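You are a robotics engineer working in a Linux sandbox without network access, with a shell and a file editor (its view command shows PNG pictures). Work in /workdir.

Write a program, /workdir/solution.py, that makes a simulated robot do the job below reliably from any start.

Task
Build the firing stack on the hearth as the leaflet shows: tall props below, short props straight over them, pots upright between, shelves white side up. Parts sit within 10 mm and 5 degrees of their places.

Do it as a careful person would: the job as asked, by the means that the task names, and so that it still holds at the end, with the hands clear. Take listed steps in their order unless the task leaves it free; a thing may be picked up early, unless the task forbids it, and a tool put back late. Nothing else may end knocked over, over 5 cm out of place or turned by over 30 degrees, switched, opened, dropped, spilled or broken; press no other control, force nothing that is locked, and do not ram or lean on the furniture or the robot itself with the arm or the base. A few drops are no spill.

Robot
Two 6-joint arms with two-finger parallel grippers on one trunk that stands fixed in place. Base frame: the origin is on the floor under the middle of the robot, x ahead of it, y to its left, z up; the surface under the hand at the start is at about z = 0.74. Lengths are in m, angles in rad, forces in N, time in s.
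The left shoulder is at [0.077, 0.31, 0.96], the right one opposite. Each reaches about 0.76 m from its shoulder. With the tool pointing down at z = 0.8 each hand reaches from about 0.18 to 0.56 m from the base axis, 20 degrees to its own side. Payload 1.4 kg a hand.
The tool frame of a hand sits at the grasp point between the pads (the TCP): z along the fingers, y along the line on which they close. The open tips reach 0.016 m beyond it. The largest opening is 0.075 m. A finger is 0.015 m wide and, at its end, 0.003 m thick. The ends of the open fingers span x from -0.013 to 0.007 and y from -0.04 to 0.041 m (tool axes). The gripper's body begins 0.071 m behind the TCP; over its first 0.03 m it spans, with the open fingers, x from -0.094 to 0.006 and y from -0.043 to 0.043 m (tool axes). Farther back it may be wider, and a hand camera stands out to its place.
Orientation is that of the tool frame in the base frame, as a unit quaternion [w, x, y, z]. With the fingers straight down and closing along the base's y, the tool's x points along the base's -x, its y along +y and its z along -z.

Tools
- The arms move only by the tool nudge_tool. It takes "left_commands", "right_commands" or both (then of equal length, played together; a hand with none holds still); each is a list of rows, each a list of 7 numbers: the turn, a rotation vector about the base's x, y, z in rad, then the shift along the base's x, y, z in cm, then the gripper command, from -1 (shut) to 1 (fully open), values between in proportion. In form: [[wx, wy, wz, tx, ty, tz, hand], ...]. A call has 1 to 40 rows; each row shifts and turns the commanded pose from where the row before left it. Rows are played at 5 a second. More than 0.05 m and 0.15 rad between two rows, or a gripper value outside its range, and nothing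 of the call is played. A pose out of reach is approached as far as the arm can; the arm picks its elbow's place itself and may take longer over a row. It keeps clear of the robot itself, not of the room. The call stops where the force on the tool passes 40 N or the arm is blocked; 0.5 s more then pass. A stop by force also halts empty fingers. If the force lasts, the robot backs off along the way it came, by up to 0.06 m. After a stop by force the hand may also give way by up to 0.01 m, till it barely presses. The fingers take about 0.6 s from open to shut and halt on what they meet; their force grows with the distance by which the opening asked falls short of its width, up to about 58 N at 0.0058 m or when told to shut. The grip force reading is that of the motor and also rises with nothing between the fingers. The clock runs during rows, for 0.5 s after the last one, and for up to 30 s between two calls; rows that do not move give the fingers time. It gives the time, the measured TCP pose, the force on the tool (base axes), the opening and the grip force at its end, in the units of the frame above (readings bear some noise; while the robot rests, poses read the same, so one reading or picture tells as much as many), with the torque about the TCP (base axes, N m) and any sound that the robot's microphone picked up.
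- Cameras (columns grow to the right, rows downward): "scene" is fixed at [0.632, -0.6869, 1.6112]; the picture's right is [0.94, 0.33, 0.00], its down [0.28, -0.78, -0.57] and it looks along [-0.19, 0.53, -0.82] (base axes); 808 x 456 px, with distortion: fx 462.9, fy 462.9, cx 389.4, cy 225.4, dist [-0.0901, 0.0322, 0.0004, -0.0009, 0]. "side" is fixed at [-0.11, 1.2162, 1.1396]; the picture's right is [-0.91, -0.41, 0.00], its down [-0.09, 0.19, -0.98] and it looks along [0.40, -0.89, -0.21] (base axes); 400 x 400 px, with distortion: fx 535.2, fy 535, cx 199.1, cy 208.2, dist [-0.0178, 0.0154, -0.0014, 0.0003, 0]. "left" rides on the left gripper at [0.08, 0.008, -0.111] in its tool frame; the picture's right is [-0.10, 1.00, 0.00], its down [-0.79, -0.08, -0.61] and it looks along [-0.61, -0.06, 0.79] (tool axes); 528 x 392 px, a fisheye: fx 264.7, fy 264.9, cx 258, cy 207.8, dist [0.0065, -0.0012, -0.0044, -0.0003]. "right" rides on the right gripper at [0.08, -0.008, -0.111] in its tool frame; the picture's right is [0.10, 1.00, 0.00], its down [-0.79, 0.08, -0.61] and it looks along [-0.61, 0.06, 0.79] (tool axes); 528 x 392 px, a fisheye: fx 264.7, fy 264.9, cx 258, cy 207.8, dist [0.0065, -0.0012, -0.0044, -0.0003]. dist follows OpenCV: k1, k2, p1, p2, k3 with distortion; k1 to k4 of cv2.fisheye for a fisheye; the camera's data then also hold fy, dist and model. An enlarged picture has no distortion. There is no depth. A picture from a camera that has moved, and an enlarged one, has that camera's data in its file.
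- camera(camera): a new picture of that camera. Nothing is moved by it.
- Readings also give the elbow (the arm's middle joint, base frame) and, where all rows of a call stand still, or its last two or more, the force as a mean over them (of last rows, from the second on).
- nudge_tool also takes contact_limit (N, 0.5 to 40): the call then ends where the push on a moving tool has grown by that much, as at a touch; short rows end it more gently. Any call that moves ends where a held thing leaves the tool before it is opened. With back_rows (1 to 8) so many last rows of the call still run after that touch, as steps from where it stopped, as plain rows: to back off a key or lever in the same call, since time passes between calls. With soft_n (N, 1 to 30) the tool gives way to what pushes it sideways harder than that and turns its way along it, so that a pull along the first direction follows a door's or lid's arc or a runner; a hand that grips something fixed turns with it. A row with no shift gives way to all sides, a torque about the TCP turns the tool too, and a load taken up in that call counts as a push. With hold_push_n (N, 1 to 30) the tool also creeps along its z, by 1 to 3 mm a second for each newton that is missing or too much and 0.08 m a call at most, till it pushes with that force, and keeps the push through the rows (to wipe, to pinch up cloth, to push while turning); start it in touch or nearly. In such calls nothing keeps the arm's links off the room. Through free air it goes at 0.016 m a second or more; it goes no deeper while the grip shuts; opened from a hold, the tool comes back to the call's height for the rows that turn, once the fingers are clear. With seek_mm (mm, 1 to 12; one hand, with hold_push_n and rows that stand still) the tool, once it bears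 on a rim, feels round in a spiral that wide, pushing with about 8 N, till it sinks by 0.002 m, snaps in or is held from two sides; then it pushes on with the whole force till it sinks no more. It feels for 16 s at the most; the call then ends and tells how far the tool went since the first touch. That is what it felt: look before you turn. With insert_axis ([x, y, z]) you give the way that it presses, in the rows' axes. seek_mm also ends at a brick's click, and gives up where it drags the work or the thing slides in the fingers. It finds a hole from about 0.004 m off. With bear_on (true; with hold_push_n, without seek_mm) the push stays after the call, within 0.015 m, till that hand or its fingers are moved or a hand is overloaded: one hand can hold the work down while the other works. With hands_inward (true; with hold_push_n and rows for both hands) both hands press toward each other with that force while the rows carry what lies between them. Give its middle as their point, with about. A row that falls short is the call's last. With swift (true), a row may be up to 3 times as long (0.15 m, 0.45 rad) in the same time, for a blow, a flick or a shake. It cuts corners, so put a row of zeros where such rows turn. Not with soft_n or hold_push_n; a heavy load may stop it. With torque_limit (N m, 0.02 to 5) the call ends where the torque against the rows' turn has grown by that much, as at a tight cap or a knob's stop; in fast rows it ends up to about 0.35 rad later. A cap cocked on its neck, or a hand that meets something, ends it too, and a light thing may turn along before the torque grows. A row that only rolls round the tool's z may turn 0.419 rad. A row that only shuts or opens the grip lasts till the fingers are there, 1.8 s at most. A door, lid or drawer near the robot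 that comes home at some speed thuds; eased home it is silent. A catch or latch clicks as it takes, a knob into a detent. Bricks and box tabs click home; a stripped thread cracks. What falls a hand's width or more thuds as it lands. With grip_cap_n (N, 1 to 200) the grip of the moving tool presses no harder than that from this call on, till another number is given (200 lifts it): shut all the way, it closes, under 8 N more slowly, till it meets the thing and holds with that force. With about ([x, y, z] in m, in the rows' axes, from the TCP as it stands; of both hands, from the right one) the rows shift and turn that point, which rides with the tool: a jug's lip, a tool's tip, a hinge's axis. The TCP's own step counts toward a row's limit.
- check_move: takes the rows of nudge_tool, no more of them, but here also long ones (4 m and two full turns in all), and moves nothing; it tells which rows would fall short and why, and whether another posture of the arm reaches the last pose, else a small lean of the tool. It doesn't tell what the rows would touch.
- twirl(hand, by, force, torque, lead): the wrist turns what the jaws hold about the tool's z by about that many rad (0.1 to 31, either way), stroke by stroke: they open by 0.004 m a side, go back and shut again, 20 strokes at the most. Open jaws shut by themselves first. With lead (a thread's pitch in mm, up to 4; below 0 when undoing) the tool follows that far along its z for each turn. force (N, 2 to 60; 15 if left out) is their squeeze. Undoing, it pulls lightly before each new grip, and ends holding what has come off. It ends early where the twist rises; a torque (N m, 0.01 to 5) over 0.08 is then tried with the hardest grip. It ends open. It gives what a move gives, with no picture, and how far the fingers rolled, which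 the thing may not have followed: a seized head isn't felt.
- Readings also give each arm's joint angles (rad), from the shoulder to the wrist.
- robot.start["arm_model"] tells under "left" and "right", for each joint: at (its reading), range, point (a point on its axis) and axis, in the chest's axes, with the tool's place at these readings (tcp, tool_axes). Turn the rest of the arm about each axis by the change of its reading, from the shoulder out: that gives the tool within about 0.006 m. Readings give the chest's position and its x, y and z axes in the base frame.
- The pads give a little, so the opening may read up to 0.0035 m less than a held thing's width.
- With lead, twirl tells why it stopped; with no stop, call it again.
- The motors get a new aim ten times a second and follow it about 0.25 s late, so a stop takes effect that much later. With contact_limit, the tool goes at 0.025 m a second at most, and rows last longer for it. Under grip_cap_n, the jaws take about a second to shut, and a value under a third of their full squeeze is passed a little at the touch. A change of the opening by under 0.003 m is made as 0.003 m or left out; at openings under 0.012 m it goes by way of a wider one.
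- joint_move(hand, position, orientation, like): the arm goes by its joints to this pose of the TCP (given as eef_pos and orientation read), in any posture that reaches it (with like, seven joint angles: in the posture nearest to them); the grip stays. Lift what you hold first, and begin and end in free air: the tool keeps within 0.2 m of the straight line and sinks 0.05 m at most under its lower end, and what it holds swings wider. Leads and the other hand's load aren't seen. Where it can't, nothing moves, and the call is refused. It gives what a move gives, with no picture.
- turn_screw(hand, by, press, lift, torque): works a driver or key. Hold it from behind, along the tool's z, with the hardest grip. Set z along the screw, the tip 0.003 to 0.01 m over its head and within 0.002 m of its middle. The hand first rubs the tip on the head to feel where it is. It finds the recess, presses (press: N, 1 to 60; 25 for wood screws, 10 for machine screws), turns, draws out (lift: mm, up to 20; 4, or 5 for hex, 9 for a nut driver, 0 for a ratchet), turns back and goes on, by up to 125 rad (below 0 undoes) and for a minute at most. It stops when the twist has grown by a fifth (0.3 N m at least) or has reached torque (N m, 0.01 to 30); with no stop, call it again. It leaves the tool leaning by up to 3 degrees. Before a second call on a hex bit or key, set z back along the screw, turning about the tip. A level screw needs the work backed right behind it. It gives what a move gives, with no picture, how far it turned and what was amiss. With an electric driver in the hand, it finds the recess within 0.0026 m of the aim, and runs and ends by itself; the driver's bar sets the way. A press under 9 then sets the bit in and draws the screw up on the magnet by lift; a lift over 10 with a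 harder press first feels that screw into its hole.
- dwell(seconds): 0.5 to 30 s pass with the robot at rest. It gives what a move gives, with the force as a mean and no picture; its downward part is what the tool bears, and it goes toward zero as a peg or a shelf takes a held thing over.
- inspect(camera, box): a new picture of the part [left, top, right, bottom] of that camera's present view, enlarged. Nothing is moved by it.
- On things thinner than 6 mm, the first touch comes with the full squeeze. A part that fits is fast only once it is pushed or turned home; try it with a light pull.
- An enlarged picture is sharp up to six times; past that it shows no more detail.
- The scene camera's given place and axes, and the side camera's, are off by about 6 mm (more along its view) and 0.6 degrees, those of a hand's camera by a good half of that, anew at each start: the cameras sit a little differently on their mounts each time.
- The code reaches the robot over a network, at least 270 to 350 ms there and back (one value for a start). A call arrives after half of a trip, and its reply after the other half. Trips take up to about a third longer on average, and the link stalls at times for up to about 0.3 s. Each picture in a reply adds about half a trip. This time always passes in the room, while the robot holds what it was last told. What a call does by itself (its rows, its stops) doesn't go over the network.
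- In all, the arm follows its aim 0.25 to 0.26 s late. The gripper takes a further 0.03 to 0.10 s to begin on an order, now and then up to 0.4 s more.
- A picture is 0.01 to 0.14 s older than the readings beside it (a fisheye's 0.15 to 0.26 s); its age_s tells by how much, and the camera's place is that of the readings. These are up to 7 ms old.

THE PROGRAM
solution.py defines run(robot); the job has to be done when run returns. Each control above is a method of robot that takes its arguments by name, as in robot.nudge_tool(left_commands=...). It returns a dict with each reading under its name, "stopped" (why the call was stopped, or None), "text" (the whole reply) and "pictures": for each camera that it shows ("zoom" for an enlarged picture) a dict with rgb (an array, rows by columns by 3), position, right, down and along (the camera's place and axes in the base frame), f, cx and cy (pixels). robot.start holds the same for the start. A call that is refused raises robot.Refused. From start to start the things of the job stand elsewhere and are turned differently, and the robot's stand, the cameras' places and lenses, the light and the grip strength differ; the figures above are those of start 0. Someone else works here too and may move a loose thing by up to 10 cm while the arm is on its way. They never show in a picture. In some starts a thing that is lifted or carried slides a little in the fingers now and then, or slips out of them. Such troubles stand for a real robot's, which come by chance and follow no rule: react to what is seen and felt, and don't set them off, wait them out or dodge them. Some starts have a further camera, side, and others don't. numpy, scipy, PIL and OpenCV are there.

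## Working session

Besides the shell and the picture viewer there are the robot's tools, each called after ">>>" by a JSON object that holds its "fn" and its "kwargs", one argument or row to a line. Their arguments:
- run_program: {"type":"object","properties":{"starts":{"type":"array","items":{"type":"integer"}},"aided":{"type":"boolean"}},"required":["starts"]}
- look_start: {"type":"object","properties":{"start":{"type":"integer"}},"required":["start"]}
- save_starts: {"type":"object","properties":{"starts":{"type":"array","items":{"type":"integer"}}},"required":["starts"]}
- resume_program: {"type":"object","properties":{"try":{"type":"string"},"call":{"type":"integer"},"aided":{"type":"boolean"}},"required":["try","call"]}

Start 0 reads:
time: 0.0
left_eef_pos: [0.269, 0.4504, 0.9715]
left_orientation: [0.001, -0.002, 1.0, 0.007]
left_contact_force: [0.7, 0.5, 0.8]
left_wrist_torque: [0.0, 0.02, -0.02]
left_width: 0.0752
left_finger_force: 0.0
left_joint angles: [-0.532, 0.077, 0.0, 1.778, 1.278, 1.581, -0.529]
left_elbow: [0.095, 0.3199, 1.223]
right_eef_pos: [0.2859, -0.1716, 1.0205]
right_orientation: [0.001, -0.002, 1.0, 0.003]
right_contact_force: [0.1, 0.2, -0.4]
right_wrist_torque: [0.01, -0.01, 0.01]
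right_width: 0.0752
right_finger_force: 0.0
right_joint angles: [0.442, 0.108, 0.0, 1.548, 1.48, 1.566, 0.438]
right_elbow: [0.1041, -0.2792, 1.2219]
chest position: [-0.0, 0.0, 0.96]
chest axes: [[1.0, -0.0002, 0.0], [0.0002, 1.0, 0.0], [0.0, 0.0, 1.0]]
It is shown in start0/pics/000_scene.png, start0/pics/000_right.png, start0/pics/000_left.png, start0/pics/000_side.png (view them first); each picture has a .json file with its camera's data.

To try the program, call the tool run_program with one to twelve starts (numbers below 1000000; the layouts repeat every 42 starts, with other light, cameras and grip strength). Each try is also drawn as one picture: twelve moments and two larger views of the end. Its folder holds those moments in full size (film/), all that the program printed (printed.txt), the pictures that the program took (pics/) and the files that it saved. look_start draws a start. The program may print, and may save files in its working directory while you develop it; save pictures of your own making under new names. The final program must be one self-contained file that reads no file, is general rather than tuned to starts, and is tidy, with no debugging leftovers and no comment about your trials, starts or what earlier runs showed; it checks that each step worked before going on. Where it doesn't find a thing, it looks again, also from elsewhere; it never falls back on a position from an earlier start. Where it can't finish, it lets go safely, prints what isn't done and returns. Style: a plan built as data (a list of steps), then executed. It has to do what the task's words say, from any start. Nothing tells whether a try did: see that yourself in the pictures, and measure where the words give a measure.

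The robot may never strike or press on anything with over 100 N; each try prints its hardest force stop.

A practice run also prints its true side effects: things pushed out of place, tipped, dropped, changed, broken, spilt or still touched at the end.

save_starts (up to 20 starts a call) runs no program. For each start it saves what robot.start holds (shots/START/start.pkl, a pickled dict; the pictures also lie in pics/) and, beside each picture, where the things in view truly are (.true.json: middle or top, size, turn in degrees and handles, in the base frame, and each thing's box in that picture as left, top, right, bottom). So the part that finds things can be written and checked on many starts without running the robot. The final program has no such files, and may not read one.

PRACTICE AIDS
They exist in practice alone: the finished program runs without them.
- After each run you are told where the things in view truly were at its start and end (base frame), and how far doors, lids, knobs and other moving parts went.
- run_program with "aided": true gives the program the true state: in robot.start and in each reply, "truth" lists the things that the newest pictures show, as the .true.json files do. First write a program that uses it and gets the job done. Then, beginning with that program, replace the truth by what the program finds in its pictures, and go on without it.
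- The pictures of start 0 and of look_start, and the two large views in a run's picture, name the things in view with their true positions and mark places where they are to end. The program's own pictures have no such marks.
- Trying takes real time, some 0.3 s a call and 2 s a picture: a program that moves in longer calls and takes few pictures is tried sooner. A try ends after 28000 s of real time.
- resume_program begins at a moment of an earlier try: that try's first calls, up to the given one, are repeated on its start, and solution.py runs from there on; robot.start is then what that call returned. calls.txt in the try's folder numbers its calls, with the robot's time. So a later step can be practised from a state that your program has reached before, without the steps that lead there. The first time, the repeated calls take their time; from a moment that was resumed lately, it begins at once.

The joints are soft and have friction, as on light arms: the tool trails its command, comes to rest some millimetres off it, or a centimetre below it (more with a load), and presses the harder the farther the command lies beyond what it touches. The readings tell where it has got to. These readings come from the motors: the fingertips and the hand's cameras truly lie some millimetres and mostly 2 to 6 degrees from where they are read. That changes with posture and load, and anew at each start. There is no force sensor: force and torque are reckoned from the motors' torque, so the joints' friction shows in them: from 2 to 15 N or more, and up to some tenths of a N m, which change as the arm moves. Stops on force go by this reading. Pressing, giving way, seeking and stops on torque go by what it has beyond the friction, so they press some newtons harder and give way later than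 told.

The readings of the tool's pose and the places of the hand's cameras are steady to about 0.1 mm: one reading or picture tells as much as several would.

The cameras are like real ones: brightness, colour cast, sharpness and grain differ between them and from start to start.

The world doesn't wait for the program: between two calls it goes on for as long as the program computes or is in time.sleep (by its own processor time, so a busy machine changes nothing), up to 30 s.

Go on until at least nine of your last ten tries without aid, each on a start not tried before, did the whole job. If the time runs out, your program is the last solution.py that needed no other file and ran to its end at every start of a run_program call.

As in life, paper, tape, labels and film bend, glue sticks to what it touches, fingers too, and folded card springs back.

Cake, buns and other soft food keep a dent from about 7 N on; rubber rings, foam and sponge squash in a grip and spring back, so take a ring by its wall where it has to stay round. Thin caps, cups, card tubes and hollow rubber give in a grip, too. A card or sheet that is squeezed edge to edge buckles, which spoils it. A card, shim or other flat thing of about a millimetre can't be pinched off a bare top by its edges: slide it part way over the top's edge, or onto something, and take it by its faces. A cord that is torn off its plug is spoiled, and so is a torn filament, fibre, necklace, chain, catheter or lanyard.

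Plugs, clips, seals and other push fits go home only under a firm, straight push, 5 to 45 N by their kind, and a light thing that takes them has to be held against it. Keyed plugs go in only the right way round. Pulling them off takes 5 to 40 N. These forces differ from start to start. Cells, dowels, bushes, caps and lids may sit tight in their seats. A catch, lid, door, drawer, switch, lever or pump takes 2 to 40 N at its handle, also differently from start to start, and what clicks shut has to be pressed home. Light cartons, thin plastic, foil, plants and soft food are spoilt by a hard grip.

```bash
cd /workdir; ls -laR . | head -50; cat start0/pics/*.json; nproc; free -g; python3 -c "import cv2, scipy, numpy, sys; print(cv2.__version__, scipy.__version__, numpy.__version__, sys.version)"
```

```text
.:
total 16
drwxr-xr-x  4 agent agent 4096 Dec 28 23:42 .
drwxr-xr-x 22 root  root  4096 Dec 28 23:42 ..
drwxr-xr-x  2 agent agent 4096 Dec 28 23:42 pics
drwxr-xr-x  3 agent agent 4096 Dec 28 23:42 start0

./pics:
total 8
drwxr-xr-x 2 agent agent 4096 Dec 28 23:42 .
drwxr-xr-x 4 agent agent 4096 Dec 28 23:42 ..

./start0:
total 12
drwxr-xr-x 3 agent agent 4096 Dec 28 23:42 .
drwxr-xr-x 4 agent agent 4096 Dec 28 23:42 ..
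drwxr-xr-x 2 agent agent 4096 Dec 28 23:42 pics

./start0/pics:
total 1356
drwxr-xr-x 2 agent agent   4096 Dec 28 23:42 .
drwxr-xr-x 3 agent agent   4096 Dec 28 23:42 ..
-rw-r--r-- 1 agent agent    275 Jan  1  1970 000_left.json
-rw-r--r-- 1 agent agent 280883 Jan  1  1970 000_left.png
-rw-r--r-- 1 agent agent    276 Jan  1  1970 000_right.json
-rw-r--r-- 1 agent agent 315819 Jan  1  1970 000_right.png
-rw-r--r-- 1 agent agent    275 Jan  1  1970 000_scene.json
-rw-r--r-- 1 agent agent 519397 Jan  1  1970 000_scene.png
-rw-r--r-- 1 agent agent    277 Jan  1  1970 000_side.json
-rw-r--r-- 1 agent agent 238585 Jan  1  1970 000_side.png
{"position": [0.1887, 0.457, 1.0819], "right": [0.0948, 0.9954, 0.014], "down": [0.7853, -0.0834, 0.6135], "along": [0.6118, -0.0472, -0.7896], "f": 264.7, "cx": 258.0, "cy": 207.8, "fy": 264.9, "dist": [0.0065, -0.0012, -0.0044, -0.0003], "model": "fisheye", "age_s": 0.168}{"position": [0.2045, -0.1809, 1.132], "right": [-0.0994, 0.9951, 0.0078], "down": [0.7849, 0.0736, 0.6153], "along": [0.6115, 0.0673, -0.7883], "f": 264.7, "cx": 258.0, "cy": 207.8, "fy": 264.9, "dist": [0.0065, -0.0012, -0.0044, -0.0003], "model": "fisheye", "age_s": 0.199}{"position": [0.632, -0.6869, 1.6112], "right": [0.9423, 0.3347, 0.0], "down": [0.276, -0.7768, -0.5661], "along": [-0.1895, 0.5334, -0.8244], "f": 462.9, "cx": 389.4, "cy": 225.4, "fy": 462.9, "dist": [-0.0901, 0.0322, 0.0004, -0.0009, 0], "model": "radial", "age_s": 0.016}{"position": [-0.11, 1.2162, 1.1396], "right": [-0.9102, -0.4141, 0.0], "down": [-0.0875, 0.1924, -0.9774], "along": [0.4048, -0.8897, -0.2113], "f": 535.2, "cx": 199.1, "cy": 208.2, "fy": 535.0, "dist": [-0.0178, 0.0154, -0.0014, 0.0003, 0], "model": "radial", "age_s": 0.029}2
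               total        used        free      shared  buff/cache   available
Mem:               3           0           3           0           0           3
Swap:              0           0           0
4.12.0 1.16.1 2.3.5 3.13.15 (main, Aug  5 2026, 12:25:43) [GCC 15.3.0]
```

View /workdir/start0/pics/000_scene.png

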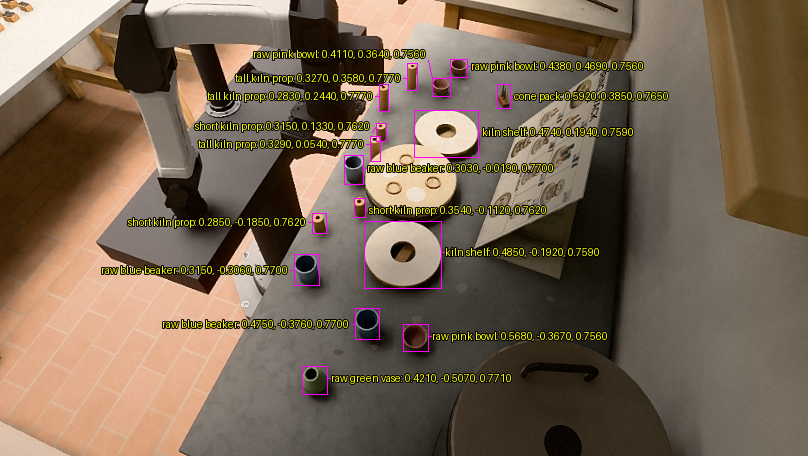

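View /workdir/start0/pics/000_right.png

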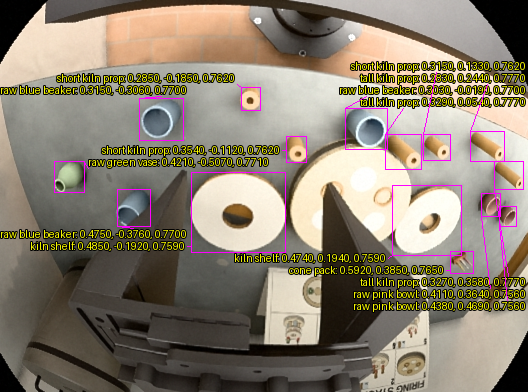

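View /workdir/start0/pics/000_left.png

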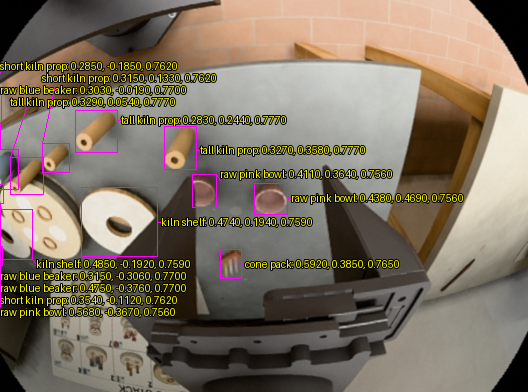

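View /workdir/start0/pics/000_side.png

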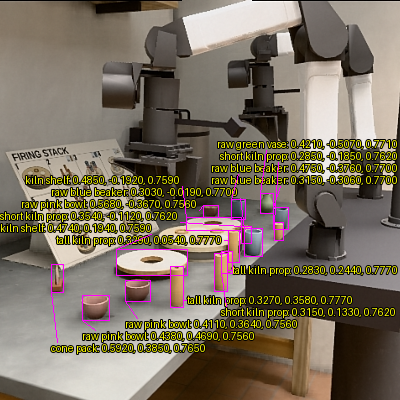

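>>> {"fn": "save_starts", "kwargs": {
  "starts": [0,1,2,3,4,5,6,7,8,9,10,11,12,13,14,15,16,17,18,19]
}}

```text
shots/0: start.pkl, pics/000_scene.true.json, pics/000_right.true.json, pics/000_left.true.json, pics/000_side.true.json
shots/1: start.pkl, pics/000_scene.true.json, pics/000_right.true.json, pics/000_left.true.json, pics/000_side.true.json
shots/2: start.pkl, pics/000_scene.true.json, pics/000_right.true.json, pics/000_left.true.json, pics/000_side.true.json
shots/3: start.pkl, pics/000_scene.true.json, pics/000_right.true.json, pics/000_left.true.json, pics/000_side.true.json
shots/4: start.pkl, pics/000_scene.true.json, pics/000_right.true.json, pics/000_left.true.json, pics/000_side.true.json
shots/5: start.pkl, pics/000_scene.true.json, pics/000_right.true.json, pics/000_left.true.json, pics/000_side.true.json
shots/6: start.pkl, pics/000_scene.true.json, pics/000_right.true.json, pics/000_left.true.json, pics/000_side.true.json
shots/7: start.pkl, pics/000_scene.true.json, pics/000_right.true.json, pics/000_left.true.json, pics/000_side.true.json
shots/8: start.pkl, pics/000_scene.true.json, pics/000_right.true.json, pics/000_left.true.json, pics/000_side.true.json
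shots/9: start.pkl, pics/000_scene.true.json, pics/000_right.true.json, pics/000_left.true.json, pics/000_side.true.json
shots/10: start.pkl, pics/000_scene.true.json, pics/000_right.true.json, pics/000_left.true.json, pics/000_side.true.json
shots/11: start.pkl, pics/000_scene.true.json, pics/000_right.true.json, pics/000_left.true.json, pics/000_side.true.json
shots/12: start.pkl, pics/000_scene.true.json, pics/000_right.true.json, pics/000_left.true.json, pics/000_side.true.json
shots/13: start.pkl, pics/000_scene.true.json, pics/000_right.true.json, pics/000_left.true.json, pics/000_side.true.json
shots/14: start.pkl, pics/000_scene.true.json, pics/000_right.true.json, pics/000_left.true.json, pics/000_side.true.json
shots/15: start.pkl, pics/000_scene.true.json, pics/000_right.true.json, pics/000_left.true.json, pics/000_side.true.json
shots/16: start.pkl, pics/000_scene.true.json, pics/000_right.true.json, pics/000_left.true.json, pics/000_side.true.json
shots/17: start.pkl, pics/000_scene.true.json, pics/000_right.true.json, pics/000_left.true.json, pics/000_side.true.json
shots/18: start.pkl, pics/000_scene.true.json, pics/000_right.true.json, pics/000_left.true.json, pics/000_side.true.json
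shots/19: start.pkl, pics/000_scene.true.json, pics/000_right.true.json, pics/000_left.true.json, pics/000_side.true.json
```

```bash
cd /workdir; ls shots/0/pics; cat shots/0/pics/000_scene.true.json; python3 -c "
import pickle
s=pickle.load(open('shots/0/start.pkl','rb'))
for k,v in s.items():
    if k=='pictures':
        for c,p in v.items(): print(c,{a:(b if a!='rgb' else b.shape) for a,b in p.items()})
    else: print(k,repr(v))
"
```

```text
000_left.json
000_left.png
000_left.true.json
000_right.json
000_right.png
000_right.true.json
000_scene.json
000_scene.png
000_scene.true.json
000_side.json
000_side.png
000_side.true.json
{"time_s": 0.0, "things": [{"name": "tall kiln prop", "centre": [0.329, 0.054, 0.777], "size": [0.025, 0.025, 0.075], "yaw": -98.0, "tilt": 0, "foot_top_z": [0.74, 0.815], "box": [370, 136, 380, 161]}, {"name": "raw blue beaker", "centre": [0.303, -0.019, 0.77], "size": [0.045, 0.043, 0.06], "yaw": 114.0, "tilt": 0, "foot_top_z": [0.74, 0.8], "box": [344, 155, 363, 184]}, {"name": "tall kiln prop", "centre": [0.283, 0.244, 0.777], "size": [0.025, 0.025, 0.075], "yaw": -96.0, "tilt": 0, "foot_top_z": [0.74, 0.815], "box": [379, 84, 388, 111]}, {"name": "raw blue beaker", "centre": [0.315, -0.306, 0.77], "size": [0.045, 0.043, 0.06], "yaw": -15.0, "tilt": 0, "foot_top_z": [0.74, 0.8], "box": [294, 254, 319, 285]}, {"name": "tall kiln prop", "centre": [0.327, 0.358, 0.777], "size": [0.025, 0.025, 0.075], "yaw": -52.0, "tilt": 0, "foot_top_z": [0.74, 0.815], "box": [407, 63, 417, 90]}, {"name": "raw blue beaker", "centre": [0.475, -0.376, 0.77], "size": [0.045, 0.043, 0.06], "yaw": 133.0, "tilt": 0, "foot_top_z": [0.74, 0.8], "box": [355, 308, 379, 339]}, {"name": "kiln shelf", "centre": [0.474, 0.194, 0.759], "size": [0.164, 0.164, 0.01], "yaw":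 -120.0, "tilt": 0, "foot_top_z": [0.754, 0.764], "box": [414, 110, 478, 157]}, {"name": "short kiln prop", "centre": [0.315, 0.133, 0.762], "size": [0.025, 0.025, 0.045], "yaw": -112.0, "tilt": 0, "foot_top_z": [0.74, 0.785], "box": [376, 123, 386, 141]}, {"name": "raw pink bowl", "centre": [0.411, 0.364, 0.756], "size": [0.048, 0.046, 0.032], "yaw": 73.0, "tilt": 0, "foot_top_z": [0.74, 0.772], "box": [432, 78, 450, 96]}, {"name": "short kiln prop", "centre": [0.354, -0.112, 0.762], "size": [0.025, 0.025, 0.045], "yaw": -90.0, "tilt": 0, "foot_top_z": [0.74, 0.785], "box": [354, 198, 365, 217]}, {"name": "raw pink bowl", "centre": [0.438, 0.469, 0.756], "size": [0.048, 0.046, 0.032], "yaw": -86.0, "tilt": 0, "foot_top_z": [0.74, 0.772], "box": [450, 59, 467, 77]}, {"name": "short kiln prop", "centre": [0.285, -0.185, 0.762], "size": [0.025, 0.025, 0.045], "yaw": 16.0, "tilt": 0, "foot_top_z": [0.74, 0.785], "box": [312, 213, 326, 233]}, {"name": "raw pink bowl", "centre": [0.568, -0.367, 0.756], "size": [0.048, 0.046, 0.032], "yaw": 18.0, "tilt": 0, "foot_top_z": [0.74, 0.772], "box": [403, 324, 428, 351]}, {"name": "kiln shelf", "centre": [0.485, -0.192, 0.759], "size": [0.164, 0.164, 0.01], "yaw": -103.0, "tilt": 0, "foot_top_z": [0.754, 0.764], "box": [364, 221, 441, 288]}, {"name": "raw green vase", "centre": [0.421, -0.507, 0.771], "size": [0.046, 0.044, 0.062], "yaw": -38.0, "tilt": 0, "foot_top_z": [0.74, 0.802], "box": [302, 366, 327, 394]}, {"name": "cone pack", "centre": [0.592, 0.385, 0.765], "size": [0.044, 0.02, 0.05], "yaw": 125.0, "tilt": 0, "foot_top_z": [0.74, 0.79], "box": [497, 84, 510, 108]}]}stopped None
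text 'time: 0.0\nleft_eef_pos: [0.269, 0.4504, 0.9715]\nleft_orientation: [0.001, -0.002, 1.0, 0.007]\nleft_contact_force: [0.7, 0.5, 0.8]\nleft_wrist_torque: [0.0, 0.02, -0.02]\nleft_width: 0.0752\nleft_finger_force: 0.0\nleft_joint angles: [-0.532, 0.077, 0.0, 1.778, 1.278, 1.581, -0.529]\nleft_elbow: [0.095, 0.3199, 1.223]\nright_eef_pos: [0.2859, -0.1716, 1.0205]\nright_orientation: [0.001, -0.002, 1.0, 0.003]\nright_contact_force: [0.1, 0.2, -0.4]\nright_wrist_torque: [0.01, -0.01, 0.01]\nright_width: 0.0752\nright_finger_force: 0.0\nright_joint angles: [0.442, 0.108, 0.0, 1.548, 1.48, 1.566, 0.438]\nright_elbow: [0.1041, -0.2792, 1.2219]\nchest position: [-0.0, 0.0, 0.96]\nchest axes: [[1.0, -0.0002, 0.0], [0.0002, 1.0, 0.0], [0.0, 0.0, 1.0]]'
time 0.0
left_eef_pos [0.269, 0.4504, 0.9715]
left_orientation [0.001, -0.002, 1.0, 0.007]
left_contact_force [0.7, 0.5, 0.8]
left_wrist_torque [0.0, 0.02, -0.02]
left_width 0.0752
left_finger_force 0.0
left_joint angles [-0.532, 0.077, 0.0, 1.778, 1.278, 1.581, -0.529]
left_elbow [0.095, 0.3199, 1.223]
right_eef_pos [0.2859, -0.1716, 1.0205]
right_orientation [0.001, -0.002, 1.0, 0.003]
right_contact_force [0.1, 0.2, -0.4]
right_wrist_torque [0.01, -0.01, 0.01]
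right_width 0.0752
right_finger_force 0.0
right_joint angles [0.442, 0.108, 0.0, 1.548, 1.48, 1.566, 0.438]
right_elbow [0.1041, -0.2792, 1.2219]
chest position [-0.0, 0.0, 0.96]
chest axes [[1.0, -0.0002, 0.0], [0.0002, 1.0, 0.0], [0.0, 0.0, 1.0]]
scene {'position': array([ 0.632 , -0.6869,  1.6112]), 'right': array([0.9423, 0.3347, 0.    ]), 'down': array([ 0.276 , -0.7768, -0.5661]), 'along': array([-0.1895,  0.5334, -0.8244]), 'f': 462.9, 'cx': 389.4, 'cy': 225.4, 'fy': 462.9, 'dist': array([-0.0901,  0.0322,  0.0004, -0.0009,  0.    ]), 'model': 'radial', 'age_s': 0.016, 'rgb': (456, 808, 3)}
right {'position': array([ 0.2045, -0.1809,  1.132 ]), 'right': array([-0.0994,  0.9951,  0.0078]), 'down': array([0.7849, 0.0736, 0.6153]), 'along': array([ 0.6115,  0.0673, -0.7883]), 'f': 264.7, 'cx': 258.0, 'cy': 207.8, 'fy': 264.9, 'dist': array([ 0.0065, -0.0012, -0.0044, -0.0003]), 'model': 'fisheye', 'age_s': 0.199, 'rgb': (392, 528, 3)}
left {'position': array([0.1887, 0.457 , 1.0819]), 'right': array([0.0948, 0.9954, 0.014 ]), 'down': array([ 0.7853, -0.0834,  0.6135]), 'along': array([ 0.6118, -0.0472, -0.7896]), 'f': 264.7, 'cx': 258.0, 'cy': 207.8, 'fy': 264.9, 'dist': array([ 0.0065, -0.0012, -0.0044, -0.0003]), 'model': 'fisheye', 'age_s': 0.168, 'rgb': (392, 528, 3)}
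side {'position': array([-0.11  ,  1.2162,  1.1396]), 'right': array([-0.9102, -0.4141,  0.    ]), 'down': array([-0.0875,  0.1924, -0.9774]), 'along': array([ 0.4048, -0.8897, -0.2113]), 'f': 535.2, 'cx': 199.1, 'cy': 208.2, 'fy': 535.0, 'dist': array([-0.0178,  0.0154, -0.0014,  0.0003,  0.    ]), 'model': 'radial', 'age_s': 0.029, 'rgb': (400, 400, 3)}
arm_model {'left': {'at': [-0.5318, 0.07697, 0.0, 1.77901, 1.27741, 1.58109, -0.52849], 'range': [[-2.58309, 3.01942], [-1.53589, 2.05949], [0.0, 0.0], [0.03491, 3.05433], [-1.53589, 1.53589], [0.03491, 3.10669], [-2.05949, 2.05949]], 'point': [[0.06, 0.3, -0.0409], [0.0773, 0.3101, 0.0], [0.0773, 0.3101, 0.0], [0.0947, 0.3204, 0.2632], [0.3119, 0.4482, 0.2519], [0.3465, 0.4686, 0.1782], [0.3125, 0.449, 0.1426]], 'axis': [[0.0, 0.0, -1.0], [-0.5071, 0.8619, 0.0], [0.0, 0.0, 0.0], [-0.5071, 0.8619, 0.0], [-0.5071, 0.8619, 0.0], [0.8619, 0.5071, 0.0083], [-0.0019, -0.0131, 0.9999]], 'slides': [False, False, False, False, False, False, False], 'tcp': [0.2688, 0.4506, 0.0115], 'tool_axes': [[-1.0, -0.0033, -0.002], [-0.0034, 0.9999, 0.0131], [0.0019, 0.0131, -0.9999]]}, 'right': {'at': [0.44139, 0.10821, 0.0, 1.54863, 1.48021, 1.56504, 0.4386], 'range': [[-2.58309, 3.01942], [-1.53589, 2.05949], [0.0, 0.0], [0.03491, 3.05433], [-1.53589, 1.53589], [0.03491, 3.10669], [-2.05949, 2.05949]], 'point': [[0.06, -0.3, -0.0409], [0.0781, -0.2914, 0.0], [0.0781, -0.2914, 0.0], [0.1038, -0.2793, 0.2625], [0.3292, -0.1728, 0.3012], [0.3652, -0.1558, 0.2273], [0.3296, -0.1724, 0.1919]], 'axis': [[0.0, 0.0, 1.0], [-0.4272, 0.9041, 0.0], [0.0, 0.0, 0.0], [-0.4272, 0.9041, 0.0], [-0.4272, 0.9041, 0.0], [-0.9041, -0.4272, -0.0045], [0.0017, 0.0071, -1.0]], 'slides': [False, False, False, False, False, False, False], 'tcp': [0.2858, -0.1716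, 0.0608], 'tool_axes': [[-1.0, -0.0028, -0.0017], [-0.0028, 1.0, 0.0071], [0.0017, 0.0071, -1.0]]}}
```

>>> {"fn": "save_starts", "kwargs": {
  "starts": [20,21,22,23,24,25,26,27,28,29,30,31,32,33,34,35,36,37,38,39]
}}

```text
shots/20: start.pkl, pics/000_scene.true.json, pics/000_right.true.json, pics/000_left.true.json, pics/000_side.true.json
shots/21: start.pkl, pics/000_scene.true.json, pics/000_right.true.json, pics/000_left.true.json, pics/000_side.true.json
shots/22: start.pkl, pics/000_scene.true.json, pics/000_right.true.json, pics/000_left.true.json, pics/000_side.true.json
shots/23: start.pkl, pics/000_scene.true.json, pics/000_right.true.json, pics/000_left.true.json, pics/000_side.true.json
shots/24: start.pkl, pics/000_scene.true.json, pics/000_right.true.json, pics/000_left.true.json, pics/000_side.true.json
shots/25: start.pkl, pics/000_scene.true.json, pics/000_right.true.json, pics/000_left.true.json, pics/000_side.true.json
shots/26: start.pkl, pics/000_scene.true.json, pics/000_right.true.json, pics/000_left.true.json, pics/000_side.true.json
shots/27: start.pkl, pics/000_scene.true.json, pics/000_right.true.json, pics/000_left.true.json, pics/000_side.true.json
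shots/28: start.pkl, pics/000_scene.true.json, pics/000_right.true.json, pics/000_left.true.json, pics/000_side.true.json
shots/29: start.pkl, pics/000_scene.true.json, pics/000_right.true.json, pics/000_left.true.json, pics/000_side.true.json
shots/30: start.pkl, pics/000_scene.true.json, pics/000_right.true.json, pics/000_left.true.json, pics/000_side.true.json
shots/31: start.pkl, pics/000_scene.true.json, pics/000_right.true.json, pics/000_left.true.json, pics/000_side.true.json
shots/32: start.pkl, pics/000_scene.true.json, pics/000_right.true.json, pics/000_left.true.json, pics/000_side.true.json
shots/33: start.pkl, pics/000_scene.true.json, pics/000_right.true.json, pics/000_left.true.json, pics/000_side.true.json
shots/34: start.pkl, pics/000_scene.true.json, pics/000_right.true.json, pics/000_left.true.json, pics/000_side.true.json
shots/35: start.pkl, pics/000_scene.true.json, pics/000_right.true.json, pics/000_left.true.json, pics/000_side.true.json
shots/36: start.pkl, pics/000_scene.true.json, pics/000_right.true.json, pics/000_left.true.json, pics/000_side.true.json
shots/37: start.pkl, pics/000_scene.true.json, pics/000_right.true.json, pics/000_left.true.json, pics/000_side.true.json
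shots/38: start.pkl, pics/000_scene.true.json, pics/000_right.true.json, pics/000_left.true.json, pics/000_side.true.json
shots/39: start.pkl, pics/000_scene.true.json, pics/000_right.true.json, pics/000_left.true.json, pics/000_side.true.json
```

```bash
cd /workdir; cat > solution.py <<'EOF'
import numpy as np
from PIL import Image
def run(robot):
    print([m for m in dir(robot) if not m.startswith('__')])
    r = robot.inspect(camera="scene", box=[470,60,620,280])
    print(r['text']); print({k:v for k,v in r['pictures']['zoom'].items() if k!='rgb'}, r['pictures']['zoom']['rgb'].shape)
    r = robot.inspect(camera="side", box=[0,135,140,275])
    print({k:v for k,v in r['pictures']['zoom'].items() if k!='rgb'}, r['pictures']['zoom']['rgb'].shape)
    r = robot.inspect(camera="scene", box=[350,100,490,240])
    print({k:v for k,v in r['pictures']['zoom'].items() if k!='rgb'}, r['pictures']['zoom']['rgb'].shape)
    # right hand looks at leaflet
    rows=[[0,-0.1,0,0.5,1.5,0.5,1] for _ in range(7)]
    r = robot.nudge_tool(right_commands=rows)
    print(r['text']); print(r.keys(), r['pictures'].keys())
    r = robot.camera(camera="right")
    r = robot.inspect(camera="right", box=[150,100,400,300])
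    print({k:v for k,v in r['pictures']['zoom'].items() if k!='rgb'}, r['pictures']['zoom']['rgb'].shape)
    print(r['text'])
EOF
```

```text
(no output)
```

>>> {"fn": "run_program", "kwargs": {
  "starts": [0],
  "aided": true
}}

```text
start 0: the program ran to its end; ended at 5 s after 6 calls; force stops 0; side effects: none; picture: runs/003_start0/film.png
truly, at the start (base frame, m): tall kiln prop middle [0.329, 0.054, 0.777], turned -98.0 degrees; raw blue beaker middle [0.303, -0.019, 0.77], turned 114.0 degrees; tall kiln prop middle [0.283, 0.244, 0.777], turned -96.0 degrees; raw blue beaker middle [0.315, -0.306, 0.77], turned -15.0 degrees; tall kiln prop middle [0.327, 0.358, 0.777], turned -52.0 degrees; raw blue beaker middle [0.475, -0.376, 0.77], turned 133.0 degrees; kiln shelf middle [0.474, 0.194, 0.759], turned -120.0 degrees; short kiln prop middle [0.315, 0.133, 0.762], turned -112.0 degrees; raw pink bowl middle [0.411, 0.364, 0.756], turned 73.0 degrees; short kiln prop middle [0.354, -0.112, 0.762], turned -90.0 degrees; raw pink bowl middle [0.438, 0.469, 0.756], turned -86.0 degrees; short kiln prop middle [0.285, -0.185, 0.762], turned 16.0 degrees; raw pink bowl middle [0.568, -0.367, 0.756], turned 18.0 degrees; kiln shelf middle [0.485, -0.192, 0.759], turned -103.0 degrees; raw green vase middle [0.421, -0.507, 0.771], turned -38.0 degrees; cone pack middle [0.592, 0.385, 0.765], turned 125.0 degrees
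truly, at the end (base frame, m): tall kiln prop middle [0.329, 0.054, 0.777], turned -98.0 degrees; raw blue beaker middle [0.303, -0.019, 0.77], turned 114.0 degrees; tall kiln prop middle [0.283, 0.244, 0.777], turned -96.0 degrees; raw blue beaker middle [0.315, -0.306, 0.77], turned -15.0 degrees; tall kiln prop middle [0.327, 0.358, 0.777], turned -52.0 degrees; raw blue beaker middle [0.475, -0.376, 0.77], turned 133.0 degrees; kiln shelf middle [0.474, 0.194, 0.759], turned -120.0 degrees; short kiln prop middle [0.315, 0.133, 0.762], turned -112.0 degrees; raw pink bowl middle [0.411, 0.364, 0.756], turned 73.0 degrees; short kiln prop middle [0.354, -0.112, 0.762], turned -90.0 degrees; raw pink bowl middle [0.438, 0.469, 0.756], turned -86.0 degrees; short kiln prop middle [0.285, -0.185, 0.762], turned 16.0 degrees; raw pink bowl middle [0.568, -0.367, 0.756], turned 18.0 degrees; kiln shelf middle [0.485, -0.192, 0.759], turned -103.0 degrees; raw green vase middle [0.421, -0.507, 0.771], turned -38.0 degrees; cone pack middle [0.592, 0.385, 0.765], turned 125.0 degrees
['Refused', '_answer', '_n', 'start']
2.01 times; it has an f, cx and cy of its own
{'position': array([ 0.632 , -0.6869,  1.6112]), 'right': array([0.9423, 0.3347, 0.    ]), 'down': array([ 0.276 , -0.7768, -0.5661]), 'along': array([-0.1895,  0.5334, -0.8244]), 'f': 929.4, 'cx': 83.3, 'cy': 343.1, 'age_s': 0.015} (455, 808, 3)
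{'position': array([-0.11  ,  1.2162,  1.1396]), 'right': array([-0.9102, -0.4141,  0.    ]), 'down': array([-0.0875,  0.1924, -0.9774]), 'along': array([ 0.4048, -0.8897, -0.2113]), 'f': 1522.5, 'cx': 568.0, 'cy': 208.6, 'age_s': 0.027} (400, 400, 3)
{'position': array([ 0.632 , -0.6869,  1.6112]), 'right': array([0.9423, 0.3347, 0.    ]), 'down': array([ 0.276 , -0.7768, -0.5661]), 'along': array([-0.1895,  0.5334, -0.8244]), 'f': 1489.3, 'cx': 304.0, 'cy': 407.9, 'age_s': 0.026} (455, 808, 3)
time: 3.7
left_eef_pos: [0.2689, 0.4504, 0.9715]
left_orientation: [0.001, -0.002, 1.0, 0.007]
left_contact_force: [0.3, 0.7, -0.2]
left_wrist_torque: [0.02, -0.04, -0.05]
left_width: 0.0752
left_finger_force: 0.1
left_joint angles: [-0.531, 0.077, 0.0, 1.778, 1.278, 1.581, -0.529]
left_elbow: [0.095, 0.3199, 1.223]
right_eef_pos: [0.322, -0.0676, 1.0527]
right_orientation: [0.338, -0.002, 0.941, 0.0]
right_contact_force: [0.6, 0.5, 1.6]
right_wrist_torque: [-0.04, 0.01, 0.03]
right_width: 0.0752
right_finger_force: 0.1
right_joint angles: [0.885, -0.005, 0.0, 1.614, 1.051, 2.086, 0.752]
right_elbow: [0.0719, -0.2861, 1.2238]
right joints allow a turn about the tool's z of: [1.222, -2.967]
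chest position: [-0.0, 0.0, 0.96]
chest axes: [[1.0, 0.0, 0.0], [0.0, 1.0, 0.0], [0.0, 0.0, 1.0]]
dict_keys(['stopped', 'text', 'time', 'left_eef_pos', 'left_orientation', 'left_contact_force', 'left_wrist_torque', 'left_width', 'left_finger_force', 'left_joint angles', 'left_elbow', 'right_eef_pos', 'right_orientation', 'right_contact_force', 'right_wrist_torque', 'right_width', 'right_finger_force', 'right_joint angles', 'right_elbow', "right joints allow a turn about the tool's z of", 'chest position', 'chest axes', 'truth', 'pictures']) dict_keys([])
{'position': array([ 0.1884, -0.0764,  1.0875]), 'right': array([-0.0795,  0.9949, -0.0626]), 'down': array([0.2158, 0.0785, 0.9733]), 'along': array([ 0.9732,  0.0639, -0.221 ]), 'f': 483.3, 'cx': 221.6, 'cy': 282.3, 'age_s': 0.207} (528, 528, 3)
1.83 times; it has an f, cx and cy of its own
```

```bash
cd /workdir; ls -R runs/003_start0; cat runs/003_start0/calls.txt
```

```text
runs/003_start0:
calls.txt
film
film.png
pics
printed.txt
solution.py

runs/003_start0/film:
00_0s.png
01_0s.png
02_0s.png
03_0s.png
04_0s.png
05_0s.png
06_5s.png
07_5s.png
08_5s.png
09_5s.png
10_5s.png
11_5s.png

runs/003_start0/pics:
000_left.json
000_left.png
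000_right.json
000_right.png
000_scene.json
000_scene.png
000_side.json
000_side.png
001_zoom.json
001_zoom.png
002_zoom.json
002_zoom.png
003_zoom.json
003_zoom.png
005_right.json
005_right.png
006_zoom.json
006_zoom.png
1 0.2 s inspect
2 0.7 s inspect
3 1.3 s inspect
4 3.7 s nudge_tool
5 4.0 s camera
6 4.5 s inspect
```

View /workdir/runs/003_start0/pics/001_zoom.png

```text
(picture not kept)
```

View /workdir/runs/003_start0/pics/003_zoom.png

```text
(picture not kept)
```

View /workdir/runs/003_start0/pics/005_right.png

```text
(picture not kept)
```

View /workdir/runs/003_start0/pics/002_zoom.png

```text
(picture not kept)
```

View /workdir/runs/003_start0/film.png

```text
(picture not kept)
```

```bash
cd /workdir; cat > solution.py <<'EOF'
import numpy as np
from PIL import Image
def run(robot):
    rows=[[0,-0.05,0,1.3,2.5,-0.6,1] for _ in range(7)]
    r = robot.nudge_tool(right_commands=rows)
    rows=[[0,-0.09,0,1.5,0.8,-0.4,1] for _ in range(7)]
    r = robot.nudge_tool(right_commands=rows)
    print(r['text'])
    r = robot.camera(camera="right")
    for y in (0,85,170):
        for x in (140,225,310):
            r = robot.inspect(camera="right", box=[x,y,x+95,y+95])
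EOF
```

```text
(no output)
```

>>> {"fn": "run_program", "kwargs": {
  "starts": [0],
  "aided": true
}}

```text
start 0: the program ran to its end; ended at 9 s after 12 calls; force stops 0; side effects: none; picture: runs/004_start0/film.png
truly, at the start (base frame, m): tall kiln prop middle [0.329, 0.054, 0.777], turned -98.0 degrees; raw blue beaker middle [0.303, -0.019, 0.77], turned 114.0 degrees; tall kiln prop middle [0.283, 0.244, 0.777], turned -96.0 degrees; raw blue beaker middle [0.315, -0.306, 0.77], turned -15.0 degrees; tall kiln prop middle [0.327, 0.358, 0.777], turned -52.0 degrees; raw blue beaker middle [0.475, -0.376, 0.77], turned 133.0 degrees; kiln shelf middle [0.474, 0.194, 0.759], turned -120.0 degrees; short kiln prop middle [0.315, 0.133, 0.762], turned -112.0 degrees; raw pink bowl middle [0.411, 0.364, 0.756], turned 73.0 degrees; short kiln prop middle [0.354, -0.112, 0.762], turned -90.0 degrees; raw pink bowl middle [0.438, 0.469, 0.756], turned -86.0 degrees; short kiln prop middle [0.285, -0.185, 0.762], turned 16.0 degrees; raw pink bowl middle [0.568, -0.367, 0.756], turned 18.0 degrees; kiln shelf middle [0.485, -0.192, 0.759], turned -103.0 degrees; raw green vase middle [0.421, -0.507, 0.771], turned -38.0 degrees; cone pack middle [0.592, 0.385, 0.765], turned 125.0 degrees
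truly, at the end (base frame, m): tall kiln prop middle [0.329, 0.054, 0.777], turned -98.0 degrees; raw blue beaker middle [0.303, -0.019, 0.77], turned 114.0 degrees; tall kiln prop middle [0.283, 0.244, 0.777], turned -96.0 degrees; raw blue beaker middle [0.315, -0.306, 0.77], turned -15.0 degrees; tall kiln prop middle [0.327, 0.358, 0.777], turned -52.0 degrees; raw blue beaker middle [0.475, -0.376, 0.77], turned 133.0 degrees; kiln shelf middle [0.474, 0.194, 0.759], turned -120.0 degrees; short kiln prop middle [0.315, 0.133, 0.762], turned -112.0 degrees; raw pink bowl middle [0.411, 0.364, 0.756], turned 73.0 degrees; short kiln prop middle [0.354, -0.112, 0.762], turned -90.0 degrees; raw pink bowl middle [0.438, 0.469, 0.756], turned -86.0 degrees; short kiln prop middle [0.285, -0.185, 0.762], turned 16.0 degrees; raw pink bowl middle [0.568, -0.367, 0.756], turned 18.0 degrees; kiln shelf middle [0.485, -0.192, 0.759], turned -103.0 degrees; raw green vase middle [0.421, -0.507, 0.771], turned -38.0 degrees; cone pack middle [0.592, 0.385, 0.765], turned 125.0 degrees
time: 4.4
left_eef_pos: [0.2689, 0.4504, 0.9715]
left_orientation: [0.001, -0.002, 1.0, 0.007]
left_contact_force: [-0.3, 0.4, 0.1]
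left_wrist_torque: [0.01, -0.01, 0.0]
left_width: 0.0752
left_finger_force: 0.0
left_joint angles: [-0.531, 0.077, 0.0, 1.778, 1.278, 1.581, -0.529]
left_elbow: [0.095, 0.3199, 1.223]
right_eef_pos: [0.4837, 0.0604, 0.9546]
right_orientation: [0.471, 0.0, 0.882, 0.006]
right_contact_force: [1.7, 1.2, 0.8]
right_wrist_torque: [-0.01, 0.05, -0.01]
right_width: 0.0752
right_finger_force: 0.1
right_joint angles: [0.859, 0.618, 0.0, 1.349, 0.394, 2.243, 0.572]
right_elbow: [0.1729, -0.169, 1.1749]
right joints allow a turn about the tool's z of: [1.396, -2.618]
chest position: [-0.0, 0.0, 0.96]
chest axes: [[1.0, 0.0, 0.0], [0.0, 1.0, 0.0], [0.0, 0.0, 1.0]]
```

View /workdir/runs/004_start0/pics/003_right.png

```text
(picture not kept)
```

```bash
cd /workdir; python3 -c "
from PIL import Image
W=Image.new('RGB',(528*3,528*3))
k=4
for j in range(3):
  for i in range(3):
    W.paste(Image.open(f'runs/004_start0/pics/{k:03d}_zoom.png'),(i*528,j*528)); k+=1
W.rotate(180).save('pics/leaf.png')
"
```

```text
Traceback (most recent call last):
  File "<string>", line 7, in <module>
    W.paste(Image.open(f'runs/004_start0/pics/{k:03d}_zoom.png'),(i*528,j*528)); k+=1
            ~~~~~~~~~~^^^^^^^^^^^^^^^^^^^^^^^^^^^^^^^^^^^^^^^^^^
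FileNotFoundError: [Errno 2] No such file or directory: 'runs/004_start0/pics/005_zoom.png'
```

View /workdir/pics/leaf.png

```text
The path /workdir/pics/leaf.png does not exist. Please provide a valid path.
```

```bash
cd /workdir; ls runs/004_start0/pics; cat runs/004_start0/calls.txt
```

```text
000_left.json
000_left.png
000_right.json
000_right.png
000_scene.json
000_scene.png
000_side.json
000_side.png
003_right.json
003_right.png
004_zoom.json
004_zoom.png
006_zoom.json
006_zoom.png
007_zoom.json
007_zoom.png
008_zoom.json
008_zoom.png
009_zoom.json
009_zoom.png
010_zoom.json
010_zoom.png
011_zoom.json
011_zoom.png
012_zoom.json
012_zoom.png
013_zoom.json
013_zoom.png
1 2.1 s nudge_tool
2 4.4 s nudge_tool
3 4.7 s camera
4 5.2 s inspect
5 5.7 s inspect
6 6.2 s inspect
7 6.7 s inspect
8 7.2 s inspect
9 7.7 s inspect
10 8.2 s inspect
11 8.7 s inspect
12 9.2 s inspect
```

```bash
cd /workdir; python3 -c "
from PIL import Image
import glob
fs=sorted(glob.glob('runs/004_start0/pics/*zoom.png'))
W=Image.new('RGB',(528*3,528*3))
k=0
for j in range(3):
  for i in range(3):
    W.paste(Image.open(fs[k]),(i*528,j*528)); k+=1
W.rotate(180).save('pics/leaf.png')
"
```

```text
(no output)
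```

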